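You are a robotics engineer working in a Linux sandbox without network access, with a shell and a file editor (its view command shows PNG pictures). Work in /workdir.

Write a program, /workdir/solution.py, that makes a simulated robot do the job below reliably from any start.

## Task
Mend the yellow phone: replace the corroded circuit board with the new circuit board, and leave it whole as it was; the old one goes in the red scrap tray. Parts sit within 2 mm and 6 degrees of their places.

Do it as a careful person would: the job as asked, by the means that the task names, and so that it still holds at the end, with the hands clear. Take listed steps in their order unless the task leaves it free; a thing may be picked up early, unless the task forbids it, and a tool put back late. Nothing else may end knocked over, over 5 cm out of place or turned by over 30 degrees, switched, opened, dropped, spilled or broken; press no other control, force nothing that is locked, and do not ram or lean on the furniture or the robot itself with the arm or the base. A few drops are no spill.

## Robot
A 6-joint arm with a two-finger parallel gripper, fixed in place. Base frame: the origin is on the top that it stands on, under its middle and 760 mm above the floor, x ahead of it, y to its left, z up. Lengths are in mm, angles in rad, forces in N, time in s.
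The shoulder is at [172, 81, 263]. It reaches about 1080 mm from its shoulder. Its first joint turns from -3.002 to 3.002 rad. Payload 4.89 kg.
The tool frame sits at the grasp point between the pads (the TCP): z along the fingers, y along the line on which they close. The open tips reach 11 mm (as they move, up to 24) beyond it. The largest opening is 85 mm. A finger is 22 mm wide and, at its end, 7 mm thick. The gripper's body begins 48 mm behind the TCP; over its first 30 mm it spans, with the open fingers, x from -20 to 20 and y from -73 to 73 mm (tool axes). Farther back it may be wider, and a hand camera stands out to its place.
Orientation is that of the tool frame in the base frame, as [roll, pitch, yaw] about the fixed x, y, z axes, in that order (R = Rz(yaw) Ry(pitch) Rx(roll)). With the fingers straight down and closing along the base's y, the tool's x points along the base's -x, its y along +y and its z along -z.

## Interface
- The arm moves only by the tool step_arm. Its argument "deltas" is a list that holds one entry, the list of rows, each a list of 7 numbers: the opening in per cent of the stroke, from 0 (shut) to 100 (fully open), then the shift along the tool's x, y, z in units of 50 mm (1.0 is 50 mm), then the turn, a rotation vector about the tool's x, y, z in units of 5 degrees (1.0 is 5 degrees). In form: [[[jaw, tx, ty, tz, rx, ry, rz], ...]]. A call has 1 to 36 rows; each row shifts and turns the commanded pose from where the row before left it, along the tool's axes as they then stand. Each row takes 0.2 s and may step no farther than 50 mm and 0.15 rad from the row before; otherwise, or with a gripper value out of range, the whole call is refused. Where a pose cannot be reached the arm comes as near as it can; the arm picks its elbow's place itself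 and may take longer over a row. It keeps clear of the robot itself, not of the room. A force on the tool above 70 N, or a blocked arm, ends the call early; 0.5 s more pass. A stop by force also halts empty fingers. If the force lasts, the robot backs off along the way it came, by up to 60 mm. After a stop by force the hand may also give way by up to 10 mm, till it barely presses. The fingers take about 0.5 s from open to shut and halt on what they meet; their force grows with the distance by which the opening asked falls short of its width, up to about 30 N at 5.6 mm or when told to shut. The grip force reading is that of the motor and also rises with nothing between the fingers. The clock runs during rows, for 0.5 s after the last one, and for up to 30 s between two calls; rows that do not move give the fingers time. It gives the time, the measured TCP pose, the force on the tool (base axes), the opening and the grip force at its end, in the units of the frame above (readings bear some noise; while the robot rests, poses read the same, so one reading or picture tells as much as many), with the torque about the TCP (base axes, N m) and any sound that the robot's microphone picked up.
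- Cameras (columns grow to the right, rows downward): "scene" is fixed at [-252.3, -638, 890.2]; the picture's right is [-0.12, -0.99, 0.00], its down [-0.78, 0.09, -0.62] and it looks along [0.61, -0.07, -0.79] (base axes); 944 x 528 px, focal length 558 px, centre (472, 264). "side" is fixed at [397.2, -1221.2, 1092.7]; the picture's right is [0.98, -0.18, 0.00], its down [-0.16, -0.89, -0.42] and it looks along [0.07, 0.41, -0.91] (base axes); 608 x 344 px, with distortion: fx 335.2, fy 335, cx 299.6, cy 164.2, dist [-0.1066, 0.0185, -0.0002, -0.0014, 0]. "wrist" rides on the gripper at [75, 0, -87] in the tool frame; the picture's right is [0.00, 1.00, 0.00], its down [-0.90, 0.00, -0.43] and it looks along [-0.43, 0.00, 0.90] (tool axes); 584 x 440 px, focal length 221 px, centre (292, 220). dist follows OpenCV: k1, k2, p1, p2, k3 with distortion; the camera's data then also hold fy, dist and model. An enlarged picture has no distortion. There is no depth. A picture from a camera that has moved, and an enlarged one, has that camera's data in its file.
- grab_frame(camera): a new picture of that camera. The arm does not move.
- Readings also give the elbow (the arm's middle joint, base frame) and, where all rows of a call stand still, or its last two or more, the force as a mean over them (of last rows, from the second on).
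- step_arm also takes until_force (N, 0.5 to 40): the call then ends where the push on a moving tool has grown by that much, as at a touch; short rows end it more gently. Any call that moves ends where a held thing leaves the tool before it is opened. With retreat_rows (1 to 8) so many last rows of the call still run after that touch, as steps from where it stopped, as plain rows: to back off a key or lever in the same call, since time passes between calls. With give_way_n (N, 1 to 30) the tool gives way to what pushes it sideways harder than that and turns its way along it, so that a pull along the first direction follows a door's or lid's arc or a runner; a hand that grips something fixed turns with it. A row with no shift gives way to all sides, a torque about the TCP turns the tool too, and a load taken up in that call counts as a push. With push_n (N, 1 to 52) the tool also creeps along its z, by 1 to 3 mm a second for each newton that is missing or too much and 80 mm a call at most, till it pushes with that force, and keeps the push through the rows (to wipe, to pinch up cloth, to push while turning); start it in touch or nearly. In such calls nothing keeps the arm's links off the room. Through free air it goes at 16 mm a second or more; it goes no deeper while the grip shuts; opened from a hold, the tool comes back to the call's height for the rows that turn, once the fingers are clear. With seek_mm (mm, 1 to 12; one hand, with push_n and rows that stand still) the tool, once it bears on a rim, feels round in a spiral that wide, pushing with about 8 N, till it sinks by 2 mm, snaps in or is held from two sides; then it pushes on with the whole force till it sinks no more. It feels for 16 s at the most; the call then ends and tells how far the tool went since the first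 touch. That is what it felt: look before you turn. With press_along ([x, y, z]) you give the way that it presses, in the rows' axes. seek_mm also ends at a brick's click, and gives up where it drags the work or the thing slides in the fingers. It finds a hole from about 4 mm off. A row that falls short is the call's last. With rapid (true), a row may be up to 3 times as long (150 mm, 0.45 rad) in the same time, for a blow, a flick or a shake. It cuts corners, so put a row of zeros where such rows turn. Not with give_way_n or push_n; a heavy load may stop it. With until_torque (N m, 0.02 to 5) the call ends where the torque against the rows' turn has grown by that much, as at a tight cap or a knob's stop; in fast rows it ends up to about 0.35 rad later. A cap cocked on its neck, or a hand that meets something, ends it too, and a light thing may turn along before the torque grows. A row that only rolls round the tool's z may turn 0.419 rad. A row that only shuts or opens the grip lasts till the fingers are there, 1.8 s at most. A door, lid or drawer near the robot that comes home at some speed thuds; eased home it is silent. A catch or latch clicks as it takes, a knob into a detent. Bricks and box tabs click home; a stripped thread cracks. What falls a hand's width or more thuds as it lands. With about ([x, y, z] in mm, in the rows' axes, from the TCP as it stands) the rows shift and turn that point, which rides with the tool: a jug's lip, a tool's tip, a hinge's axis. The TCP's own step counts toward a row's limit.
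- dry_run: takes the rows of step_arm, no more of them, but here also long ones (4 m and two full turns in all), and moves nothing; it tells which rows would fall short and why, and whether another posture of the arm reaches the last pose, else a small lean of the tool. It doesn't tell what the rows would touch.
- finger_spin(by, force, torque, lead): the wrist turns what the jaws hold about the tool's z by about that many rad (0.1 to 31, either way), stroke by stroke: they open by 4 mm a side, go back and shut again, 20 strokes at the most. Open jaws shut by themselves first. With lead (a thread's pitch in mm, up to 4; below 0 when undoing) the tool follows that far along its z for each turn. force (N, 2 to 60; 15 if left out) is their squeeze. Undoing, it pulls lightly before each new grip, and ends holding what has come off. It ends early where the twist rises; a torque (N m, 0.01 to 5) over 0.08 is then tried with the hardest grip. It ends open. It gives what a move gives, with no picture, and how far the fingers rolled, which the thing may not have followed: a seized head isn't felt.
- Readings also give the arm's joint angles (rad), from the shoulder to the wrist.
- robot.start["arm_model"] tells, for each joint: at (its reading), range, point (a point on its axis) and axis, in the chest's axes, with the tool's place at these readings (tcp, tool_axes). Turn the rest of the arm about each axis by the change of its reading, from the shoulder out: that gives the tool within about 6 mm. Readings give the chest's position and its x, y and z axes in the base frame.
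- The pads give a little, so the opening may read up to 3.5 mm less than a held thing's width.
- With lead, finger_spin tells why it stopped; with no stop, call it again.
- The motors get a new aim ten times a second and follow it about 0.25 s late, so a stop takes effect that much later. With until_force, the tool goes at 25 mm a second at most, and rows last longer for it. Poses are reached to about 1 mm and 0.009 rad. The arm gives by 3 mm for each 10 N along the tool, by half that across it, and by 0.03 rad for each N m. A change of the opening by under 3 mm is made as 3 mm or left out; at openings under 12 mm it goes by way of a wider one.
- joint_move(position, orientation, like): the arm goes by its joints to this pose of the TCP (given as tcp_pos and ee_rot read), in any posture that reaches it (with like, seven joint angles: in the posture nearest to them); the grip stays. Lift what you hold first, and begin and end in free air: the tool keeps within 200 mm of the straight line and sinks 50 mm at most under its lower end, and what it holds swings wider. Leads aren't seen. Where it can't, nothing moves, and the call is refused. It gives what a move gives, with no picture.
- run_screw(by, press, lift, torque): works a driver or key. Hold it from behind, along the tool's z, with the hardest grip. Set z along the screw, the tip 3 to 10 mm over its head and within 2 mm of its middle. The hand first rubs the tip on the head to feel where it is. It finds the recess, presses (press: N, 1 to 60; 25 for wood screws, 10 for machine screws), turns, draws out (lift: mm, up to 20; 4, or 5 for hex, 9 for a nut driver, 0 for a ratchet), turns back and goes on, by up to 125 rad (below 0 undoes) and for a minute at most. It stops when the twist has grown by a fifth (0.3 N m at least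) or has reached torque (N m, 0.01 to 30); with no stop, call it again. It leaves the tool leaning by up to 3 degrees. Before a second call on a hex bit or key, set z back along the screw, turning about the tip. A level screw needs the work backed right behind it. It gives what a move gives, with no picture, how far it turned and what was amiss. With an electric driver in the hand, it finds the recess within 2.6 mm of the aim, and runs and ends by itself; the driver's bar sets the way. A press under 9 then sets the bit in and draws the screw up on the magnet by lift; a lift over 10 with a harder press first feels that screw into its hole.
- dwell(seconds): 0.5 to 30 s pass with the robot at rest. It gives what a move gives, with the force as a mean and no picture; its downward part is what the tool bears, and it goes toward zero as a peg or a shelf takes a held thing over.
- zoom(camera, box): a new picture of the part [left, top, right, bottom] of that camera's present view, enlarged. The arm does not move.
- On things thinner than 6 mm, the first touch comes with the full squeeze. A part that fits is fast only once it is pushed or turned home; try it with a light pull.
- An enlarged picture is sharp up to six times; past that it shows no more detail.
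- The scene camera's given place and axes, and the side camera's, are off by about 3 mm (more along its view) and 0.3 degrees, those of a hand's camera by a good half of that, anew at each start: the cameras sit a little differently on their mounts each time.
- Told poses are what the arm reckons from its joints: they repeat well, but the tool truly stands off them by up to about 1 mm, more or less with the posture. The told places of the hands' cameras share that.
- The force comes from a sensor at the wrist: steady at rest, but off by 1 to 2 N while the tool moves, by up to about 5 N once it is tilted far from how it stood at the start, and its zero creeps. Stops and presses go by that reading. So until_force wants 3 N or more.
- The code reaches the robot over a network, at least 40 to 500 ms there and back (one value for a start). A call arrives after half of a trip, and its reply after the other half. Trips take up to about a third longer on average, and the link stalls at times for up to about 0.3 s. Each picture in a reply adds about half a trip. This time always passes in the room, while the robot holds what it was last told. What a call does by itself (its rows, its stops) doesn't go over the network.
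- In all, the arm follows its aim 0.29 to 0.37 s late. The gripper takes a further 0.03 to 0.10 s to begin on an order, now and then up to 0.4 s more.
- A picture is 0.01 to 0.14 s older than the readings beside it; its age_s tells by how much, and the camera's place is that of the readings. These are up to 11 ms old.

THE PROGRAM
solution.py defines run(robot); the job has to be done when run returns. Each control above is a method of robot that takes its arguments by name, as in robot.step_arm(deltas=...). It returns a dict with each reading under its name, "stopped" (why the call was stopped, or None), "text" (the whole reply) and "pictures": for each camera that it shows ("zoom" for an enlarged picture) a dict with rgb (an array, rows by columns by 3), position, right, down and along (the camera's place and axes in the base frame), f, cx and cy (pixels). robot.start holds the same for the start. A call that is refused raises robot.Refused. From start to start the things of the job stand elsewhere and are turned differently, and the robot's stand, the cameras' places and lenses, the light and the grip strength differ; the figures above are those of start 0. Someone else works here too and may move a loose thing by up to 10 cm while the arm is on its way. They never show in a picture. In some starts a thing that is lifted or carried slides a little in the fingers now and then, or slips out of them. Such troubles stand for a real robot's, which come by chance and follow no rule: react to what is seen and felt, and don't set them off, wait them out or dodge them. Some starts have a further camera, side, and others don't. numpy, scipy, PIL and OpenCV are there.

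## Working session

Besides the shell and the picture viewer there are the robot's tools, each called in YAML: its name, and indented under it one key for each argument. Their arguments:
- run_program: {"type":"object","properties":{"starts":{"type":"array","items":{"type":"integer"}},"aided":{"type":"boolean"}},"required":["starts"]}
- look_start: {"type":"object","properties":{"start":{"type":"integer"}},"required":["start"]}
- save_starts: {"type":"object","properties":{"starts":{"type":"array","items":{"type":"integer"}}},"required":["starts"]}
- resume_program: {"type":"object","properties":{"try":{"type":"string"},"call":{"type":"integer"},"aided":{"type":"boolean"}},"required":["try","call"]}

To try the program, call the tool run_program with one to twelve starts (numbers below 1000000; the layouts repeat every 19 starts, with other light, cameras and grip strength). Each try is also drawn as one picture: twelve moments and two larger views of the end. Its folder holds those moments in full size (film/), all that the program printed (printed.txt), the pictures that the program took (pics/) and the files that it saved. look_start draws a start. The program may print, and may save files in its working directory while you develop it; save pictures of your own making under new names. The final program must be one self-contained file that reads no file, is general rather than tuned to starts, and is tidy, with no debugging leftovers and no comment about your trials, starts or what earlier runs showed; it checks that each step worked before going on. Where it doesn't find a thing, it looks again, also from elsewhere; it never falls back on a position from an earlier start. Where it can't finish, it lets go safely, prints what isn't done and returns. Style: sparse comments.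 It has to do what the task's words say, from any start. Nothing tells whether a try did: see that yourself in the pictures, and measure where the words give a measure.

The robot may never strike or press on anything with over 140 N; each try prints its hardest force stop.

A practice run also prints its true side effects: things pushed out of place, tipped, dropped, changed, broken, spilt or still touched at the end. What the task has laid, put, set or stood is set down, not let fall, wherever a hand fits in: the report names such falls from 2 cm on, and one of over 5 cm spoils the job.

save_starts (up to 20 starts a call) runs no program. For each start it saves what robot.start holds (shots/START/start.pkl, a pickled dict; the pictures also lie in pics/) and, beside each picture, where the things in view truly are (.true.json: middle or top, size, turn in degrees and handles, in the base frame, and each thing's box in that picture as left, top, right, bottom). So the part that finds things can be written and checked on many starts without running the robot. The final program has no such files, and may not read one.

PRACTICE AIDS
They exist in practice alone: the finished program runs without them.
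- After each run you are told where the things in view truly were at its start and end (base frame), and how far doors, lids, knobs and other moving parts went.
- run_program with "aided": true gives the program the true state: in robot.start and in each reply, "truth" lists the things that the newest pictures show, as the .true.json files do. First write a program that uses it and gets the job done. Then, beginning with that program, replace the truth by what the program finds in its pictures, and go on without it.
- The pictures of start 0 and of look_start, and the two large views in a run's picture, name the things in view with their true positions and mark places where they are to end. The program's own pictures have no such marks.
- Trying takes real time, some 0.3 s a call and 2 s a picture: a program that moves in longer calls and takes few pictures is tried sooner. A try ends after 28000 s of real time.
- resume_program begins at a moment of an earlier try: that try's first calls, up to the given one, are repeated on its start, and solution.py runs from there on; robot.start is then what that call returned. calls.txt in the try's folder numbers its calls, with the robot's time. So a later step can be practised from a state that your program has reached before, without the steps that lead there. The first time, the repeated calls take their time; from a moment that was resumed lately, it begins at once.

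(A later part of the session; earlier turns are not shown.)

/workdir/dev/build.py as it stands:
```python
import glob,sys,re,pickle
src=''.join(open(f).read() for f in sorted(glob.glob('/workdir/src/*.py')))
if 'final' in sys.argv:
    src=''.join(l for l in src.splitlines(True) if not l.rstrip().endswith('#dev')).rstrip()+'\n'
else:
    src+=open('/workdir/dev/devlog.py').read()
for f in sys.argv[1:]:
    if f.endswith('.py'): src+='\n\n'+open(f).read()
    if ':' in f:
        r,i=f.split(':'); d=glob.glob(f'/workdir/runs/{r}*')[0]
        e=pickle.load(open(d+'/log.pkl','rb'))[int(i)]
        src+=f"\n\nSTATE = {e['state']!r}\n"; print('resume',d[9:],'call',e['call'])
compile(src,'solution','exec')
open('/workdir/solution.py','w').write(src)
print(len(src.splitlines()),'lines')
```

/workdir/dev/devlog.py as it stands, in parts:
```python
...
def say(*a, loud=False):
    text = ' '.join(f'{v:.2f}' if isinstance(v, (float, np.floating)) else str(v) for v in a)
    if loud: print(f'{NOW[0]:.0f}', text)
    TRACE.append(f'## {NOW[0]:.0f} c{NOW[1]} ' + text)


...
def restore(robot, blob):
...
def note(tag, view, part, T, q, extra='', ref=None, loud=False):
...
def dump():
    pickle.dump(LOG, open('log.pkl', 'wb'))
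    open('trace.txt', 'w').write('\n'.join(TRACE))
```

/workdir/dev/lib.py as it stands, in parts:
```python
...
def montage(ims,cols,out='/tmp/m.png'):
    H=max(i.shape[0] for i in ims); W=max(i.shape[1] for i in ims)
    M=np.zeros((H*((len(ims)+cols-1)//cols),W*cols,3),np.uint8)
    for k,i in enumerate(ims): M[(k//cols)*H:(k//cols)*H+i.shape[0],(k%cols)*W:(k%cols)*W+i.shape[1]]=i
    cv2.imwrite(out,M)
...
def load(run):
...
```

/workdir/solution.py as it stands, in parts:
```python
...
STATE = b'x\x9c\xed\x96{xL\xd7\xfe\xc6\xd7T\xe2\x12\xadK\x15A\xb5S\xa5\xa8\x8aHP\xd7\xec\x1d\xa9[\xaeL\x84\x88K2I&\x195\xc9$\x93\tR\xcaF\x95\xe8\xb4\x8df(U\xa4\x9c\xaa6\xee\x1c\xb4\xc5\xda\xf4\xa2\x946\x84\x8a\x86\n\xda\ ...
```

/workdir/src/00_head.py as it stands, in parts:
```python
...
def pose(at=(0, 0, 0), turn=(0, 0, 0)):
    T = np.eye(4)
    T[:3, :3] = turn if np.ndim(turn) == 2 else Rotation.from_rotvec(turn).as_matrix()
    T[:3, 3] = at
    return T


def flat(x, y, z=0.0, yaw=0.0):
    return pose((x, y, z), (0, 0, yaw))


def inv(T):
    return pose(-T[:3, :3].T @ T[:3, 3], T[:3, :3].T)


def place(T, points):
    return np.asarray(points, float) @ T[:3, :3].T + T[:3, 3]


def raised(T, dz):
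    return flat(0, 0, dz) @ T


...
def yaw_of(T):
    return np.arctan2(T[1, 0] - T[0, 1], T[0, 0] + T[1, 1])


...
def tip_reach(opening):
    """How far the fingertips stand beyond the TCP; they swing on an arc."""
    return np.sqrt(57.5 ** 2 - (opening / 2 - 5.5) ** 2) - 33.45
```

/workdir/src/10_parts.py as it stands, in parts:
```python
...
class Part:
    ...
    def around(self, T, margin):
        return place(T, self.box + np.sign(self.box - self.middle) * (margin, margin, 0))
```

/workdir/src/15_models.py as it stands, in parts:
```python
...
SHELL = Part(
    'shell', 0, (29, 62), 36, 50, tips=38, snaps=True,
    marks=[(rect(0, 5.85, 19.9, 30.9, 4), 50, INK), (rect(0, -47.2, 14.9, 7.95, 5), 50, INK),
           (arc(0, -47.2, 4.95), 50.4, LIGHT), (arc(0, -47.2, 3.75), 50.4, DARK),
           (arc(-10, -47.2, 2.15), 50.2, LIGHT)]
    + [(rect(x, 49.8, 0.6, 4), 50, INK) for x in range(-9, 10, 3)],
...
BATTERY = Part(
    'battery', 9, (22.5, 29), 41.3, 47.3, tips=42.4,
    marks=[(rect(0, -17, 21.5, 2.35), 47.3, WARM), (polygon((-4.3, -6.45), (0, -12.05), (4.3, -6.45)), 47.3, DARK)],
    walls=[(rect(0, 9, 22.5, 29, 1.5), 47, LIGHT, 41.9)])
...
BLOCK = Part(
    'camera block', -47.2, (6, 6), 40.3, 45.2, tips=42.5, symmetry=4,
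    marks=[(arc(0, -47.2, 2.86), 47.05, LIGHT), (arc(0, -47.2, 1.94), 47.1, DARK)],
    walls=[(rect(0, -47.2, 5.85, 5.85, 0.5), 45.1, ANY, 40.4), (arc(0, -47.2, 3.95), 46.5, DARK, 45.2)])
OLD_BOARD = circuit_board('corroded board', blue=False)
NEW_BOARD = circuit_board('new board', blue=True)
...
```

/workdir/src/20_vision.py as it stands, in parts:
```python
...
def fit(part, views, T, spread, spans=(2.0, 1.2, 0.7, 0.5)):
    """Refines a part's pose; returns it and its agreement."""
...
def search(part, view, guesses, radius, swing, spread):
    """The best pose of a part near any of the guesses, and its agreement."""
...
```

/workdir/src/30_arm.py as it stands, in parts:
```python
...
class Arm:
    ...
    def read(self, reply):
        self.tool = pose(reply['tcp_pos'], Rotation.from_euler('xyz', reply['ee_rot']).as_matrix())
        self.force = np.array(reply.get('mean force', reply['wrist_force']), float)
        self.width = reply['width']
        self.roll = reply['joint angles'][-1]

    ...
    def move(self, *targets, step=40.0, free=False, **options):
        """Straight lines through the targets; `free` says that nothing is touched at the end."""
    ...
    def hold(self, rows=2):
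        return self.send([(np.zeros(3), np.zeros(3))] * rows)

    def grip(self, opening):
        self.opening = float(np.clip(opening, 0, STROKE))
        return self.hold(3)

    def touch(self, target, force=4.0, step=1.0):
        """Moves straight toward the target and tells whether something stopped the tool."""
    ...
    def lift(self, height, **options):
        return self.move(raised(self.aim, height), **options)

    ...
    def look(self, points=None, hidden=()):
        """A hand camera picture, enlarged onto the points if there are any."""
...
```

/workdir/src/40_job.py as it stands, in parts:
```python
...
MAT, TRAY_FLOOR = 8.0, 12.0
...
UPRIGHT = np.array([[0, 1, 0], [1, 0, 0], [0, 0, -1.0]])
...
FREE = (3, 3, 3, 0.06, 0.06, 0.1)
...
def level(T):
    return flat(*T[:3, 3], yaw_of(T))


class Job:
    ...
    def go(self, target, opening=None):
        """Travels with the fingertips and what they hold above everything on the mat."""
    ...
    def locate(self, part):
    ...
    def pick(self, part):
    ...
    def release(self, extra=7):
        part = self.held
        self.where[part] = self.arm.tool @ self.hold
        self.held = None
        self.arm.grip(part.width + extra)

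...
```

resume_program:
  try: "runs/015_start4"
  call: 56

```text
start 4: the program ran to its end; ended at 133 s after 36 calls; force stops 0; side effects: none; picture: runs/017_start4/film.png
truly, at the start (base frame, mm): new circuit board middle [425.0, -20.0, 17.0], turned 180.0 degrees; phone shell middle [630.0, -20.0, 43.0], turned 180.0 degrees; red scrap tray top [830.0, -20.0, 12.0], turned 180.0 degrees; phone holder middle [630.0, -20.0, 26.0], turned 180.0 degrees; blue repair mat middle [630.0, -10.0, 8.0], turned 180.0 degrees; screw dish middle [325.0, -165.0, 7.0], turned 180.0 degrees
truly, at the end (base frame, mm): new circuit board middle [425.0, -20.0, 17.0], turned 180.0 degrees; camera block middle [629.0, -67.0, 43.0], turned -180.0 degrees; battery pack middle [730.0, -12.0, 11.0], turned -180.0 degrees; camera cover middle [630.0, -57.0, 45.0], turned -180.0 degrees; loudspeaker middle [731.0, 54.0, 12.0], turned -180.0 degrees; phone shell middle [530.0, -19.0, 15.0], turned 180.0 degrees; corroded circuit board middle [630.0, -20.0, 40.0], turned 180.0 degrees; red scrap tray top [830.0, -20.0, 12.0], turned -180.0 degrees; phone holder middle [630.0, -20.0, 26.0], turned -180.0 degrees; blue repair mat middle [630.0, -10.0, 8.0], turned 180.0 degrees; scrap tray middle [830.0, -20.0, 19.0], turned -180.0 degrees; screw dish middle [325.0, -165.0, 7.0], turned 180.0 degrees; wallet flap middle [595.0, -389.0, 13.0], turned to 0.0 degrees (shut 178.0, open 0.0); bit wallet middle [698.0, -395.0, 18.0], turned 177.0 degrees; opening strip middle [869.0, -329.0, 12.0], turned -175.0 degrees; tweezer leg middle [918.0, -339.0, 16.0], turned to -0.0 degrees (shut 0.0, open 3.0)
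truly, parts that move: wallet flap turns from 178 (shut) to 0 (open) degrees: 0 at the start, 0 to 0 on the way, 0 at the end; tweezer leg turns from 0 (shut) to 3 (open) degrees: -0 at the start, -0 to -0 on the way, -0 at the end; temperature dial turns from 0 (shut) to 120 (open) degrees: 0 at the start, 0 to 0 on the way, 0 at the end
93 [0] x corroded board [-0.4 -0.4 43.7] r[ 0.  -0.2 -0.1] 0.71 (np.float64(42.77), 'poppop')
102 [1] x corroded board [-0.4 -0.4 40.3] r[ 0.4 -0.8 -0.1] 0.67 (np.float64(41.87), '')
110 [2] x corroded board [ 0.1 -0.5 41.2] r[-1.2  3.9  0.2] 0.65 (np.float64(41.07), '')
120 [3] x corroded board [ 0.1 -0.6 41.2] r[-1.   3.6  0.3] 0.67 (np.float64(40.87), '')
129 [4] x corroded board [-0.4 -0.7 40.4] r[ 0.1  0.1 -0.1] 0.66 (np.float64(39.97), '')
```

```bash
cd /workdir; cat > dev/x1.py <<'EOF'
def run(robot):
    job = restore(robot, STATE); arm = job.arm; arm.heard = ''
    T = job.phone
    v = arm.look(BLOCK.around(job.phone, 3)); note('x', v, BLOCK, *fit(BLOCK, [v], T @ flat(-1, 0), FREE), loud=True)
    hand = T @ pose((0, -37, 42.5 + tip_reach(51)), UPRIGHT)
    arm.touch(hand, 6, 4)
    arm.grip(43)
    say(arm.heard, loud=True)
    arm.lift(3.5)
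    for k in range(7):
        v = arm.look(OLD_BOARD.around(job.phone, 10))
        note('x', v, OLD_BOARD, *search(OLD_BOARD, v, [raised(job.phone, z) for z in (0, 3)], 5, .05, (3, 3, 6, .2, .2, .1)), arm.heard, loud=True)
        if k in (0, 6):
            v = arm.look(BLOCK.around(job.phone, 3)); note('x', v, None, None, 0)
        arm.hold(3)
    dump()
EOF
python dev/build.py dev/x1.py 015_start4:14
```

```text
resume runs/015_start4 call 56
996 lines
```

resume_program:
  try: "runs/015_start4"
  call: 56

```text
start 4: the program ran to its end; ended at 109 s after 21 calls; force stops 0; side effects: fix cover is still touched; picture: runs/018_start4/film.png
truly, at the start (base frame, mm): new circuit board middle [425.0, -20.0, 17.0], turned 180.0 degrees; phone shell middle [630.0, -20.0, 43.0], turned 180.0 degrees; red scrap tray top [830.0, -20.0, 12.0], turned 180.0 degrees; phone holder middle [630.0, -20.0, 26.0], turned 180.0 degrees; blue repair mat middle [630.0, -10.0, 8.0], turned 180.0 degrees; screw dish middle [325.0, -165.0, 7.0], turned 180.0 degrees
truly, at the end (base frame, mm): new circuit board middle [425.0, -20.0, 17.0], turned 180.0 degrees; camera block middle [629.0, -67.0, 43.0], turned -180.0 degrees; battery pack middle [730.0, -12.0, 11.0], turned -180.0 degrees; camera cover middle [629.0, -57.0, 47.0], turned -180.0 degrees; loudspeaker middle [731.0, 54.0, 12.0], turned -180.0 degrees; phone shell middle [530.0, -19.0, 15.0], turned 180.0 degrees; corroded circuit board middle [630.0, -20.0, 40.0], turned -180.0 degrees; red scrap tray top [830.0, -20.0, 12.0], turned 180.0 degrees; phone holder middle [630.0, -20.0, 26.0], turned -180.0 degrees; blue repair mat middle [630.0, -10.0, 8.0], turned 180.0 degrees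; scrap tray middle [830.0, -20.0, 19.0], turned 180.0 degrees; screw dish middle [325.0, -165.0, 7.0], turned 180.0 degrees; wallet flap middle [595.0, -389.0, 13.0], turned to 0.0 degrees (shut 178.0, open 0.0); bit wallet middle [698.0, -395.0, 18.0], turned 177.0 degrees; opening strip middle [869.0, -329.0, 12.0], turned -175.0 degrees; tweezer leg middle [918.0, -339.0, 16.0], turned to -0.0 degrees (shut 0.0, open 3.0)
truly, parts that move: wallet flap turns from 178 (shut) to 0 (open) degrees: 0 at the start, 0 to 0 on the way, 0 at the end; tweezer leg turns from 0 (shut) to 3 (open) degrees: -0 at the start, -0 to -0 on the way, -0 at the end
0 [0] x camera block [ -1.3 -48.   44.5] r[-0.7  0.1  0.5] 0.80 
93 pop
94 [1] x corroded board [-0.6 -0.5 43. ] r[ 0.2 -0.7 -0.2] 0.70 pop
96 [3] x corroded board [-0.6 -0.5 42.9] r[ 0.2 -0.8 -0. ] 0.69 pop
98 [4] x corroded board [-0.6 -0.5 42.8] r[ 0.4 -0.3  0. ] 0.69 pop
100 [5] x corroded board [-0.4 -0.4 40.4] r[-0.6  0.8  0.2] 0.71 pop
102 [6] x corroded board [-0.5 -0.4 40.3] r[-0.5  0.   0.2] 0.69 pop
104 [7] x corroded board [-0.5 -0.4 40.3] r[-0.5  0.   0.1] 0.69 pop
106 [8] x corroded board [-0.5 -0.4 40.3] r[-0.5  0.1  0.1] 0.69 pop
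```

```bash
cd /workdir; python - <<'EOF'
exec(open('/workdir/dev/lib.py').read())
L=load('018')
montage([cv2.convertScaleAbs(L[i]['rgb'][:,:,::-1],alpha=1.5) for i in (0,2,9)],3)
EOF
```

```text
(no output)
```

View /tmp/m.png

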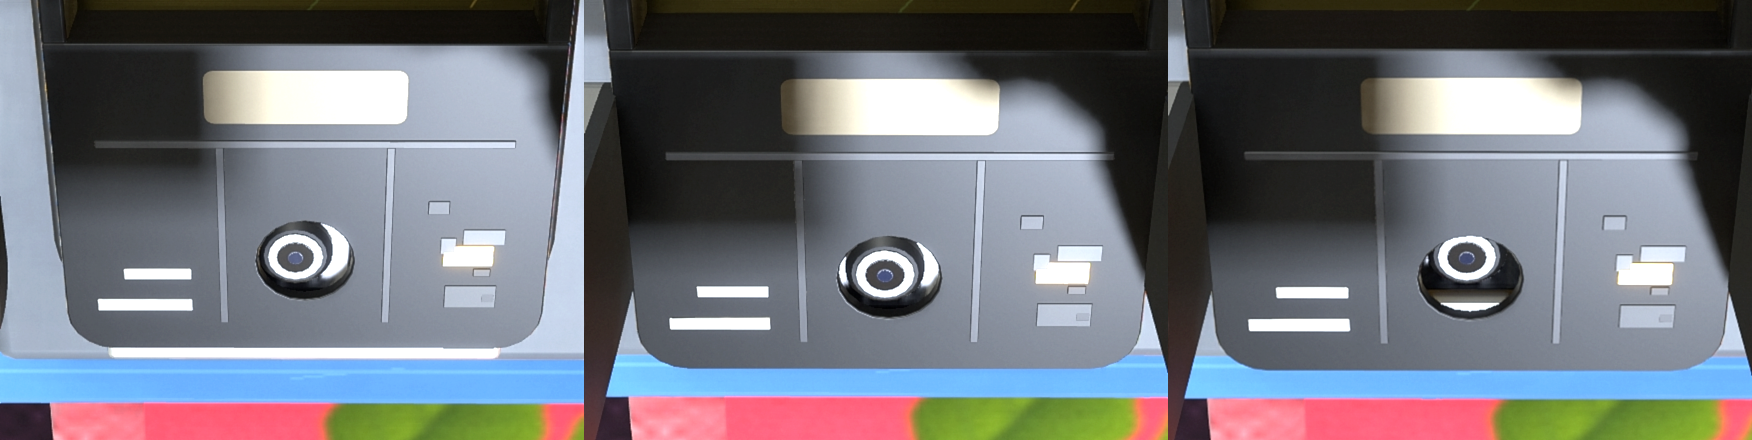

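```bash
cd /workdir; cat > dev/x1.py <<'EOF'
def drag(job, part, way, force, opening=0):
    arm = job.arm
    T = job.where[part]
    top = flat(*place(T, part.middle), yaw_of(T)) @ pose((0, 0, tip_reach(opening)), UPRIGHT)
    job.go(top, opening=opening)
    arm.touch(raised(top, 5), step=5) or arm.touch(raised(top, -6), force=3)
    say('touch', arm.tool[2, 3] - top[2, 3], arm.force, loud=True)
    shift = job.phone[:3, :3] @ (*way, 0)
    r = arm.move(flat(*shift) @ arm.aim, step=4, push_n=force)
    say('dragged', place(inv(job.phone), arm.tool[:3, 3]), arm.force, r, loud=True)
    arm.aim = arm.tool.copy()
    job.go(raised(arm.aim, 30), opening=85)
    v = arm.look(part.around(T, 50))
    F, q = search(part, v, [T, raised(level(T), MAT - part.foot - T[2, 3])], 50, 1, FREE)
    note('x', v, part, F, q, loud=True)
    job.where[part] = F


def run(robot):
    job = restore(robot, STATE); arm = job.arm
    arm.read(robot.start); arm.aim = arm.tool.copy(); arm.opening = 60
    v = arm.look(BATTERY.around(job.where[BATTERY], 12))
    job.where[BATTERY] = search(BATTERY, v, [job.where[BATTERY]], 10, .3, FREE)[0]
    drag(job, BATTERY, (25, 0), 3)
    drag(job, BATTERY, (0, 25), 6)
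    drag(job, SHELL, (0, 25), 3)
    drag(job, SHELL, (-20, 0), 6)
    dump()
EOF
python dev/build.py dev/x1.py 015_start8:12; grep "^##" runs/015_start8/trace.txt | tail -8 | cut -c1-120
```

```text
resume runs/015_start8 call 40
1008 lines
## 56 c36 SLIP battery
## 58 c38 [11] hunt battery [65.4  5.2 11.4] r[-1.   0.1  0.4] 0.98 
## 60 c40 [12] locate battery [65.7  5.  12.8] r[-1.3  0.1  0.4] 1.00 
## 65 c44 [13] locate battery [65.7  5.4 13.3] r[-1.3  0.   0.2] 1.00 
## 70 c48 [14] locate battery [65.7  5.6 13.5] r[-1.2 -0.   0.2] 1.00 
## 75 c52 [15] locate battery [65.7  5.8 13.5] r[-1.1 -0.1  0.2] 1.00 
## 80 c56 [16] locate battery [65.7  5.8 13.6] r[-1.  -0.   0.3] 1.00 
## 82 c58 [17] end None  0.00 
```

resume_program:
  try: "runs/015_start8"
  call: 39

```text
start 8: the program ran to its end; ended at 106 s after 31 calls; force stops 0; side effects: none; picture: runs/019_start8/film.png
truly, at the start (base frame, mm): new circuit board middle [425.0, -20.0, 17.0], turned 180.0 degrees; phone shell middle [630.0, -20.0, 43.0], turned 180.0 degrees; red scrap tray top [830.0, -20.0, 12.0], turned 180.0 degrees
truly, at the end (base frame, mm): new circuit board middle [425.0, -20.0, 17.0], turned 180.0 degrees; camera block middle [630.0, -67.0, 43.0], turned 180.0 degrees; battery pack middle [696.0, -14.0, 11.0], turned -180.0 degrees; camera cover middle [630.0, -57.0, 44.0], turned 180.0 degrees; loudspeaker middle [630.0, 26.0, 44.0], turned 180.0 degrees; phone shell middle [528.0, -20.0, 15.0], turned 180.0 degrees; corroded circuit board middle [630.0, -20.0, 40.0], turned 180.0 degrees; red scrap tray top [830.0, -20.0, 12.0], turned 180.0 degrees; phone holder middle [630.0, -20.0, 26.0], turned 180.0 degrees; blue repair mat middle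 [630.0, -10.0, 8.0], turned 180.0 degrees; screw dish middle [325.0, -165.0, 7.0], turned 180.0 degrees; scrap tray middle [830.0, -20.0, 19.0], turned 180.0 degrees; temperature dial middle [222.0, -263.0, 30.0], turned to 0.0 degrees (shut 0.0, open 120.0); wallet flap middle [595.0, -389.0, 13.0], turned to 0.0 degrees (shut 178.0, open 0.0); bit wallet middle [698.0, -395.0, 18.0], turned 177.0 degrees
truly, parts that move: wallet flap turns from 178 (shut) to 0 (open) degrees: 0 at the start, 0 to 0 on the way, 0 at the end; tweezer leg turns from 0 (shut) to 3 (open) degrees: -0 at the start, -0 to -0 on the way, -0 at the end; temperature dial turns from 0 (shut) to 120 (open) degrees: 0 at the start, 0 to 0 on the way, 0 at the end
68 touch 0.10 [-0.6 -0.1  1.3]
70 dragged [90.85  6.19 37.53] [-2.6  0.3  4.8] None
73 [0] x battery [65.7  6.  13.8] r[-0.7 -0.1  0.4] 1.00 
79 touch 0.33 [-0.8  0.5  1.5]
81 dragged [66.03 30.17 37.83] [-0.7 -3.7  5.9] None
84 [1] x battery [65.9  5.6 13.6] r[-0.5  0.1  0.3] 1.00 
90 touch 0.00 [0.1 0.  1.9]
92 dragged [-100.27   25.42   46.03] [ 0.9 -2.1  3.1] None
95 [2] x shell [-100.9    0.2   22.4] r[-0.   0.1 -0. ] 1.00 
101 touch 0.08 [0.2 0.7 0.9]
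103 dragged [-120.14    0.6    45.83] [ 3.7 -0.6  5.5] None
106 [3] x shell [-101.4    0.2   22.5] r[ 0.  -0.1 -0. ] 1.00
```

```bash
cd /workdir; cat > dev/x1.py <<'EOF'
def run(robot):
    job = restore(robot, STATE); arm = job.arm
    arm.read(robot.start); arm.aim = arm.tool.copy(); arm.opening = 60
    part = NEW_BOARD
    job.pick(part)
    T = job.phone @ flat(-150, 0, MAT - part.foot)
    T = job.phone @ flat(115, 0, MAT - part.foot)
    job.go(T @ inv(job.hold))
    arm.touch(raised(T @ inv(job.hold), -2), step=3)
    arm.lift(0.5)
    job.release()
    for tips in (38.6, 38.0, 39.1):
        job.where[part] = T
        F = job.locate(part)
        say('at', desc(F, job.phone), loud=True)
        hand = flat(*F[:2, 3], T[2, 3], yaw_of(F)) @ pose((0, 0, tips + tip_reach(51)), UPRIGHT)
        arm.touch(hand, 6, 4)
        arm.grip(43)
        say('grip', arm.tool[2, 3] - hand[2, 3], arm.width, arm.force, loud=True)
        job.held, job.hold = part, inv(arm.tool) @ F
        arm.move(raised(arm.tool, 12), step=2)
        arm.move(flat(0, 30) @ arm.aim, flat(0, -30) @ arm.aim, arm.aim.copy(), free=True)
        v = arm.look(part.around(F, 10))
        note('x', v, part, *search(part, v, [F, v.tool @ job.hold], 8, .1, FREE), arm.width, loud=True)
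        arm.touch(hand, 4, 2)
        job.release()
    dump()

def desc(T, ref):
    return (inv(ref) @ T)[:3, 3]
EOF
python dev/build.py dev/x1.py 015_start6:8
```

```text
resume runs/015_start6 call 17
1010 lines
```

resume_program:
  try: "runs/015_start6"
  call: 17

```text
start 6: the program ran to its end; ended at 95 s after 42 calls; force stops 0; side effects: none; picture: runs/020_start6/film.png
truly, at the start (base frame, mm): new circuit board middle [425.0, -20.0, 17.0], turned 180.0 degrees; phone shell middle [630.0, -20.0, 43.0], turned 180.0 degrees; red scrap tray top [830.0, -20.0, 12.0], turned 180.0 degrees; phone holder middle [630.0, -20.0, 26.0], turned 180.0 degrees; blue repair mat middle [630.0, -10.0, 8.0], turned 180.0 degrees
truly, at the end (base frame, mm): new circuit board middle [743.0, -20.0, 10.0], turned -179.0 degrees; phone shell middle [630.0, -20.0, 43.0], turned -180.0 degrees; red scrap tray top [830.0, -20.0, 12.0], turned -180.0 degrees; scrap tray middle [830.0, -20.0, 19.0], turned -180.0 degrees; phone holder middle [630.0, -20.0, 26.0], turned -180.0 degrees; blue repair mat middle [630.0, -10.0, 8.0], turned 180.0 degrees; opening strip middle [869.0, -329.0, 12.0], turned -175.0 degrees; star bit middle [659.0, -362.0, 16.0], turned 177.0 degrees; tweezer leg middle [918.0, -339.0, 16.0], turned to -0.0 degrees (shut 0.0, open 3.0); tweezers middle [918.0, -348.0, 12.0], turned 164.0 degrees; speaker module middle [1028.0, -261.0, 18.0], turned -180.0 degrees; bit wallet middle [698.0, -395.0, 18.0], turned 177.0 degrees; pointed spudger middle [897.0, -380.0, 15.0], turned -171.0 degrees; star bit middle [730.0, -411.0, 16.0], turned 177.0 degrees; cross bit middle [683.0, -407.0, 16.0], turned 177.0 degrees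; flat bit middle [690.0, -409.0, 16.0], turned 177.0 degrees
truly, parts that move: wallet flap turns from 178 (shut) to 0 (open) degrees: 0 at the start, 0 to 0 on the way, 0 at the end; tweezer leg turns from 0 (shut) to 3 (open) degrees: -0 at the start, -0 to -0 on the way, -0 at the end; temperature dial turns from 0 (shut) to 120 (open) degrees: 0 at the start, 0 to 0 on the way, 0 at the end
52 at [113.37  -0.28 -30.47]
56 grip 3.37 43.20 [-0.67  0.3   6.36]
61 [2] x new board [113.7  -0.3   9.8] r[ 0.1 -0.   0.1] 0.95 42.90
67 at [113.45  -0.42 -30.77]
72 grip 3.77 43.20 [-1.19  0.37  8.28]
76 [4] x new board [113.6  -0.1   9.8] r[ 0.  -0.1  0.3] 0.95 42.90
82 at [113.32  -0.7  -30.72]
87 grip 2.57 43.60 [-1.12  0.22  6.34]
91 [6] x new board [113.7  -0.6   9.7] r[-0.1 -0.1  0.6] 0.94 42.90
```

```bash
cd /workdir; sed -n '10,24p' runs/020_start6/trace.txt | cut -c1-170
cat > dev/x1.py <<'EOF'
def run(robot):
    job = restore(robot, STATE); arm = job.arm
    arm.read(robot.start); arm.aim = arm.tool.copy(); arm.opening = 60; job.held = None
    part = NEW_BOARD
    T = job.phone @ flat(113.5, 0, MAT - part.foot)
    for press, slow in ((0, 1), (2, 1), (2, 0), (5, 1)):
        job.where[part] = T
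        F = job.locate(part)
        hand = flat(*F[:2, 3], T[2, 3], yaw_of(F)) @ pose((0, 0, part.foot + tip_reach(56)), UPRIGHT)
        arm.grip(56)
        arm.touch(raised(hand, 4), 6, 4)
        arm.touch(raised(hand, -4), 3, 1)
        say('touch', arm.tool[2, 3] - hand[2, 3], arm.width, arm.force, loud=True)
        arm.lift(-press)
        for w in (52.5, 49, 45.5, 42) if slow else (42,):
            arm.grip(w)
            say('grip', arm.tool[2, 3] - hand[2, 3], arm.width, arm.force, loud=True)
        job.held, job.hold = part, inv(arm.tool) @ F
        arm.move(raised(arm.tool, 12), step=2)
        v = arm.look(part.around(F, 10))
        note('x', v, part, *search(part, v, [F, v.tool @ job.hold], 8, .1, FREE), arm.width, loud=True)
        arm.touch(hand, 4, 2)
        job.release()
    dump()
EOF
python dev/build.py dev/x1.py 020_start6:1
```

```text
47.9 c10 [114.03  -1.03  29.33] [3.142, 0.003, 1.572] F[0.1, -0.8, 0.8] M[0.06, -0.02, -0.01] w50.8 g21.5    |J[-0.227, 0.799, 0.0, 1.595, 2.396, 1.574, 1.342]
49.4 c11 [113.93  -1.03  29.33] [3.142, 0.003, 1.572] F[0.1, -0.1, 0.6] M[0.02, 0.01, 0.02] w58.1 g0.1    |J[-0.227, 0.799, 0.0, 1.595, 2.396, 1.574, 1.342]
50.6 c12 [113.53  -0.83  70.73] [3.142, 0.003, 1.572] F[0.1, 0.1, -0.3] M[0.0, 0.01, -0.01] w58.1 g0.0    |J[-0.227, 0.73, 0.0, 1.592, 2.323, 1.574, 1.342]
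51.7 c13 [114.53   0.07  70.23] [3.142, 0.003, 1.572] F[-0.2, -0.1, -0.5] M[0.03, -0.05, 0.01] w60.7 g0.1    |J[-0.225, 0.733, 0.0, 1.587, 2.32, 1.574, 1.344]
## 52 c14 [1] locate new board [113.3  -0.2   9.7] r[-0.  -0.1  0.1] 0.93 
## 52 c14 at [113.37  -0.28 -30.47]
55.0 c15 [113.53   0.37  28.63] [-3.141, 0.003, 1.581] F[-0.1, 0.3, 0.4] M[-0.04, -0.01, 0.02] w60.7 g0.0 {'until_force': 6}   |J[-0.225, 0.801, 0.0, 1.597, 2.398, 1.574,
56.5 c16 [114.13   0.47  31.83] [-3.141, 0.003, 1.581] F[-0.6, 0.2, 7.2] M[0.02, 0.03, 0.0] w43.2 g1.1    |J[-0.225, 0.796, 0.0, 1.595, 2.391, 1.574, 1.337]
## 56 c16 grip 3.37 43.20 [-0.67  0.3   6.36]
58.8 c17 [114.73   1.17  44.33] [-3.141, 0.003, 1.581] F[-0.1, -0.2, -0.5] M[0.04, -0.01, 0.0] w42.9 g0.0    |J[-0.223, 0.775, 0.0, 1.593, 2.368, 1.574, 1.337]
60.6 c18 [114.23   0.67  44.03] [-3.141, 0.003, 1.58] F[-0.2, -0.1, 0.2] M[0.02, -0.05, -0.01] w42.9 g0.1    |J[-0.223, 0.775, 0.0, 1.593, 2.37, 1.574, 1.337]
## 61 c19 [2] x new board [113.7  -0.3   9.8] r[ 0.1 -0.   0.1] 0.95 42.90
63.2 c20 [114.03   0.67  32.13] [-3.141, 0.003, 1.581] F[0.0, -0.2, 1.0] M[0.01, 0.03, 0.01] w42.9 g0.0 {'until_force': 4} stopped in row 8: the force on the tool changed
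64.8 c21 [113.93   0.67  32.13] [-3.141, 0.003, 1.581] F[0.1, -0.1, 0.2] M[0.03, 0.03, 0.0] w58.1 g0.1    |J[-0.223, 0.794, 0.0, 1.595, 2.391, 1.574, 1.337]
65.7 c22 [113.43   0.17  70.53] [-3.141, 0.003, 1.581] F[0.0, 0.0, -0.4] M[0.0, 0.03, 0.0] w58.1 g0.1    |J[-0.225, 0.73, 0.0, 1.592, 2.323, 1.574, 1.335]
resume runs/020_start6 call 14
1004 lines
```

resume_program:
  try: "runs/020_start6"
  call: 31

```text
start 6: the program ran to its end; ended at 133 s after 57 calls; force stops 0; side effects: none; picture: runs/021_start6/film.png
truly, at the start (base frame, mm): new circuit board middle [425.0, -20.0, 17.0], turned 180.0 degrees; phone shell middle [630.0, -20.0, 43.0], turned 180.0 degrees; red scrap tray top [830.0, -20.0, 12.0], turned 180.0 degrees; phone holder middle [630.0, -20.0, 26.0], turned 180.0 degrees; blue repair mat middle [630.0, -10.0, 8.0], turned 180.0 degrees
truly, at the end (base frame, mm): new circuit board middle [744.0, -20.0, 10.0], turned -180.0 degrees; phone shell middle [630.0, -20.0, 43.0], turned 180.0 degrees; red scrap tray top [830.0, -20.0, 12.0], turned 180.0 degrees; scrap tray middle [830.0, -20.0, 19.0], turned 180.0 degrees; phone holder middle [630.0, -20.0, 26.0], turned 180.0 degrees; blue repair mat middle [630.0, -10.0, 8.0], turned 180.0 degrees; opening strip middle [869.0, -329.0, 12.0], turned -175.0 degrees; star bit middle [659.0, -362.0, 16.0], turned 177.0 degrees; tweezer leg middle [918.0, -339.0, 16.0], turned to -0.0 degrees (shut 0.0, open 3.0); tweezers middle [918.0, -348.0, 12.0], turned 164.0 degrees; speaker module middle [1028.0, -261.0, 18.0], turned -180.0 degrees; bit wallet middle [698.0, -395.0, 18.0], turned 177.0 degrees; pointed spudger middle [897.0, -380.0, 15.0], turned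 -171.0 degrees; star bit middle [730.0, -411.0, 16.0], turned 177.0 degrees; cross bit middle [683.0, -407.0, 16.0], turned 177.0 degrees; flat bit middle [690.0, -409.0, 16.0], turned 177.0 degrees
truly, parts that move: wallet flap turns from 178 (shut) to 0 (open) degrees: 0 at the start, 0 to 0 on the way, 0 at the end; temperature dial turns from 0 (shut) to 120 (open) degrees: 0 at the start, 0 to 0 on the way, 0 at the end; tweezer leg turns from 0 (shut) to 3 (open) degrees: -0 at the start, -0 to -0 on the way, -0 at the end
60 touch 0.56 56.10 [-0.2  0.3  0.8]
62 grip 0.96 53.10 [ 0.63 -0.26  0.94]
63 grip 2.46 49.20 [-0.28 -0.15  4.89]
65 grip 3.86 44.90 [-0.57  1.22  7.81]
66 grip 5.66 39.60 [-0.61  0.56 10.88]
68 STOP [113.63  -1.03  38.13] stopped in row 6: the held thing left the tool; the commanded pose is 
68 [1] x new board [113.9  -0.1  10. ] r[ 0.  -0.2  0.2] 0.95 41.60
80 touch 0.66 56.10 [-0.3  0.1  0.1]
83 grip 1.36 51.20 [-0.68 -0.8   5.14]
84 STOP [114.13  -0.13  30.43] stopped in row 3: the held thing left the tool; the commanded pose is 
84 grip 2.96 48.80 [-1.25 -0.69  9.58]
86 grip 4.16 43.90 [-0.66  0.25  3.31]
87 grip 5.86 39.30 [-1.59  0.48  7.01]
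90 [3] x new board [113.6  -0.2   9.9] r[ 0.1 -0.2  0.2] 0.95 41.90
102 touch 0.66 56.10 [ 0.2 -0.3  1. ]
105 grip 4.16 42.90 [-1.44  1.1  10.5 ]
108 [5] x new board [113.5  -0.3   9.8] r[-0.  -0.1  0.2] 0.94 41.60
120 touch 0.66 55.40 [-0.6 -0.2  0.7]
123 grip 0.86 53.50 [-0.96  1.64 11.87]
124 grip 3.56 46.50 [-2.89  1.69 15.49]
126 grip 3.56 46.50 [-3.46  1.63 16.74]
128 grip 5.26 40.30 [-3.38  0.68 20.69]
130 STOP [112.93   1.67  38.23] stopped in row 8: the held thing left the tool; the commanded pose is 
130 [7] x new board [113.6  -0.2  10.1] r[0.1 0.  0.3] 0.95 42.20
```

```bash
cd /workdir; for s in 5 6 7 9; do echo "start $s"; grep -h "in hand" runs/015_start$s/trace.txt | awk '{$1=$2=$3=$4=$5=$6="";print}' | tr -s ' ' | tr '\n' ';' | cut -c1-900; echo; grep -h "placed\|bear" runs/015_start$s/trace.txt | cut -d' ' -f4- | sed 's/  */ /g'| tr '\n' ';' ; echo;  done; grep -h "press" runs/015_start7/trace.txt | cut -d' ' -f4-
```

```text
start 5
 shell [-0.3 0.3 0.1] r[-0.1 0.1 -0.1] 1.00; battery [-0.3 0.4 0.1] r[-0.3 0. -0.2] 0.98; loudspeaker [-0.1 0.1 -0.3] r[ 0.2 -0. -0.1] 1.00; camera cover [ 0.2 -0.6 -0.3] r[-0.2 -0.1 0. ] 1.00; camera block [-0. -0.2 0. ] r[ 0. -0. -0.] 1.00; new board [0.1 0.2 0.3] r[ 0.3 -0.7 -0.1] 0.94; camera block [ 0.1 -0.4 0.1] r[-0. -0. 0.] 1.00; camera cover [-1.1 -0.2 0.5] r[ 0.3 -0.5 -0.3] 0.95; loudspeaker [-0.5 0.2 0.5] r[ 0.4 -0. -0. ] 1.00; battery [0. 0.1 0.3] r[ 0.5 -0.1 -0. ] 1.00; battery [ 0. -0. 0.] r[ 0. -0. 0.] 1.00; shell [-0.2 -0.1 -0. ] r[ 0. -0. 0.3] 1.00;

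bear new board [-0.03 -0.56 0.79] [-1.5 0.9 2.8] ;[24] placed new board [-0.5 -0.8 0.4] r[ 0.3 -0.4 -0.1] 0.94 ;bear camera block [ 0.43 -0.23 -1. ] [-1.7 0.7 3.1] ;[27] placed camera block [-0.3 -0.3 -0.2] r[ 0. -0. -0.4] 1.00 ;bear camera cover [-0.57 0.02 1.21] [-1. 1.1 3. ] ;[30] placed camera cover [-1.1 -0.3 1.4] r[ 0.1 -0.4 0.5] 0.98 ;[31] placed camera cover [-0.7 -0.1 -0.1] r[ 0. -0.5 0.5] 0.99 ;bear loudspeaker [0.04 0.19 1.35] [-1.5 0.1 3.1] ;[34] placed loudspeaker [-0.8 0. 1.8] r[ 0.7 0.3 -0. ] 1.00 ;[35] placed loudspeaker [-0.6 -0.3 0.4] r[ 0.8 -0.5 0.6] 1.00 ;bear battery [-0.24 0.07 5.85] [-2.1 1.5 2.2] ;bear battery [-0. 0.11 0.39] [-2.2 0.5 3.3] ;[39] placed battery [-0.2 -0.8 0.1] r[ 0.4 -0.3 -0.2] 0.98 ;bear shell [-0.26 -0.27 1.5 ] [-0.8 1.4 2.8] ;[44] placed shell [-0.2 -0.2 1.3] r[ 0. -0.2 0.1] 1.00 ;[45] placed shell [-0.5 0.1 0.3] r[-0. -0.2 -0.1] 1.00 ;
start 6
 shell [ 0.4 0.5 -0. ] r[0. 0.1 0.1] 1.00; battery [-0.2 0.2 -0.2] r[-0.3 0.1 -0.1] 0.97; loudspeaker [-0.2 0.8 -0.4] r[-0. -0. 0.] 1.00; camera cover [-0.2 0.1 -0.5] r[ 0. -0.1 -0.1] 1.00; camera block [-1. 0.5 0. ] r[ 0. -0. -0.] 1.00; new board [0.7 0.2 0.6] r[ 0.1 -0.7 -0.1] 0.96; camera block [ 0.3 -0.3 0. ] r[-0. 0. 0.] 1.00; camera cover [ 0. 0.3 -0.2] r[-0. -0. 0.] 0.97; loudspeaker [0. 0.5 0.4] r[0.3 0. 0.2] 0.99; battery [-0.4 0.2 -0.2] r[ 0. -0.1 0.1] 1.00; shell [-0.1 0.3 -0.2] r[0.1 0. 0. ] 1.00;

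bear new board [-0.15 -0.22 0.89] [-1. 0.3 2.7] ;[24] placed new board [-0.5 -0.7 0.3] r[ 0.2 0. -0.1] 0.93 ;bear camera block [ 0.67 -0.1 -0.21] [-0.9 0.8 2.6] ;[27] placed camera block [ 0. -0.2 -0.2] r[ 0. -0. -1.4] 1.00 ;bear camera cover [ 0.66 -0.36 1.33] [-0.8 0.5 3. ] ;[30] placed camera cover [0.3 0.1 1.5] r[-0.1 -0.2 -0. ] 0.99 ;[31] placed camera cover [ 0. -0.1 -0.1] r[-0.2 -0.2 -0. ] 0.99 ;bear loudspeaker [0.46 0.33 1.21] [-0.8 -0.4 2.9] ;[34] placed loudspeaker [0.5 0. 1.4] r[ 0.6 0.8 -0.7] 1.00 ;[35] placed loudspeaker [ 0.2 -0.1 0. ] r[ 0.7 0.5 -0.5] 1.00 ;bear battery [ 0.14 -0.14 0.26] [-0.9 0.4 2.8] ;[38] placed battery [0.1 0. 0.5] r[-0.4 -0. 0.1] 0.91 ;bear shell [0.47 0.52 1.22] [0.1 0.2 2.8] ;[41] placed shell [0.4 0.3 1.3] r[-0.2 -0.1 0.1] 1.00 ;[42] placed shell [ 0.4 0. -0.2] r[-0.2 -0. -0. ] 1.00 ;
start 7
 shell [ 0. 0.2 -0.1] r[-0.1 -0.1 0.1] 1.00; battery [ 0. 0.6 -0.1] r[-0.4 0. 0. ] 1.00; loudspeaker [-0.1 0. -0.3] r[ 0. -0. -0.] 1.00; camera cover [ 0.1 -0. -0.3] r[-0.2 -0.1 -0.1] 1.00; camera block [0.1 0.7 0. ] r[ 0. -0. -0.] 1.00; new board [0.5 0.5 0.6] r[ 0.3 -0.7 -0. ] 0.95; camera block [ 0.3 -0.5 0.1] r[-0.2 0. -0. ] 1.00; camera cover [0.6 0.3 0.4] r[-0. 0.2 0.4] 0.97; camera cover [0. 0. 0.1] r[ 0.1 0.2 -0.1] 0.96; loudspeaker [-0.6 0.3 0.7] r[ 0. -0.1 -0.2] 1.00; battery [-0.4 -0.2 -0. ] r[ 0. -0.2 0.1] 1.00; shell [-0.2 0.3 -0. ] r[ 0. -0.1 0.2] 1.00;

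bear new board [-0.16 -0.01 0.24] [-0.6 0.5 3.5] ;[24] placed new board [-0.3 -0.3 0.1] r[ 0. -0.2 0. ] 0.95 ;bear camera block [ 0.64 0.36 -1.11] [-0.9 0.1 3.2] ;[27] placed camera block [ 0.6 0.5 -0.1] r[ 0. -0. -1.6] 1.00 ;bear camera cover [-0.39 -0.22 3.44] [-1.3 -0.4 2.3] ;bear camera cover [-0.14 0.06 1.43] [-0.6 -0.1 3.1] ;[31] placed camera cover [-0.4 -0.1 1.3] r[-0.2 -0.3 -0.5] 0.99 ;[32] placed camera cover [-0.6 -0. -0.2] r[-0.3 -0.3 -0.4] 0.98 ;bear loudspeaker [0.03 0.12 1.38] [-0.2 -0.5 3.2] ;[35] placed loudspeaker [-0.2 0.3 1.8] r[0.4 0.1 0.2] 1.00 ;[36] placed loudspeaker [-0.2 -0.1 0.2] r[ 0.5 -0.7 0.7] 1.00 ;bear battery [ 0.06 -0.08 0.45] [-0.5 0. 4. ] ;[39] placed battery [-0. 0. 0.4] r[-0.2 -0.1 -0.1] 0.92 ;bear shell [-0.34 0.06 1.21] [-0.9 -0.4 4.2] ;[42] placed shell [-0.1 0.1 1.3] r[-0.2 0.1 0.1] 1.00 ;[43] placed shell [-0.3 0.2 -0. ] r[-0.3 0. -0.1] 1.00 ;
start 9
 shell [-0.6 -0.1 0. ] r[ 0.2 -0. -0. ] 1.00; battery [-0.5 0.3 -0. ] r[-0.1 -0. 0. ] 1.00; loudspeaker [-0.1 0.2 -0.4] r[ 0.3 -0. -0. ] 1.00; camera cover [-0.2 0.1 -0.3] r[-0.1 -0.2 -0. ] 1.00; camera block [ 0.4 -0.3 -0. ] r[0.2 0. 0. ] 1.00; new board [ 0. -0. 0.5] r[ 0.1 -0.4 0.2] 0.97; camera block [ 0.2 -0.5 0. ] r[-0.1 0. 0. ] 1.00; camera cover [ 0.7 -0.2 0.9] r[0.1 0.5 0.4] 0.97; loudspeaker [-0.9 -0. 0.3] r[-0.2 -0.1 -0.5] 1.00; battery [-0.3 0.1 0.1] r[ 0.1 -0.3 -0. ] 1.00; shell [ 0.2 -0. 0.2] r[ 0.1 -0.1 0.1] 1.00;

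bear new board [-0.12 0.34 0.54] [-0.6 0.9 3.1] ;[24] placed new board [-0.1 0.3 0. ] r[ 0.1 -0.3 0.1] 0.95 ;bear camera block [ 0.41 0.07 -0.99] [0.3 0.5 0.8] ;[27] placed camera block [ 0.5 0.8 -0.2] r[ 0. -0. -0.8] 1.00 ;bear camera cover [-0.14 -0.02 2.09] [-1. 0.9 0.4] ;[30] placed camera cover [-0. -0. 1.3] r[-0.2 -0.6 -0.4] 0.99 ;[31] placed camera cover [-0.3 0. 0.1] r[-0.1 -0.4 -0.5] 0.98 ;bear loudspeaker [-0.34 -0.47 1.37] [-0.8 0.6 3.2] ;[34] placed loudspeaker [-0.5 -0.2 1.2] r[ 0.6 -0.2 0. ] 0.99 ;[35] placed loudspeaker [-0.5 0.1 0.5] r[ 0.8 -1.1 0.6] 1.00 ;bear battery [ 0.32 -0.54 0.21] [-0.6 0.6 3.5] ;[38] placed battery [-0. -0.7 0.1] r[ 0.1 -0.2 -0.2] 0.99 ;bear shell [0.16 0.14 1.1 ] [-0.6 0.6 2.6] ;[41] placed shell [0. 0.1 1.2] r[-0.1 -0.3 0. ] 1.00 ;[42] placed shell [-0.3 -0.1 -0.1] r[-0.1 -0.1 0. ] 1.00 ;
press 3 -0.14 6.60 0.00 
press 6 -1.14 13.50 0.00 snap
press 3 -0.37 6.60 0.00 
press 6 -1.27 12.10 0.00 snap
press 3 -0.26 6.10 0.00 
press 6 -0.66 14.30 0.00 
press 8 -0.76 16.60 0.00 
press 10 -1.66 20.10 0.00 snap
```

```bash
cd /workdir; python dev/build.py
```

```text
975 lines
```

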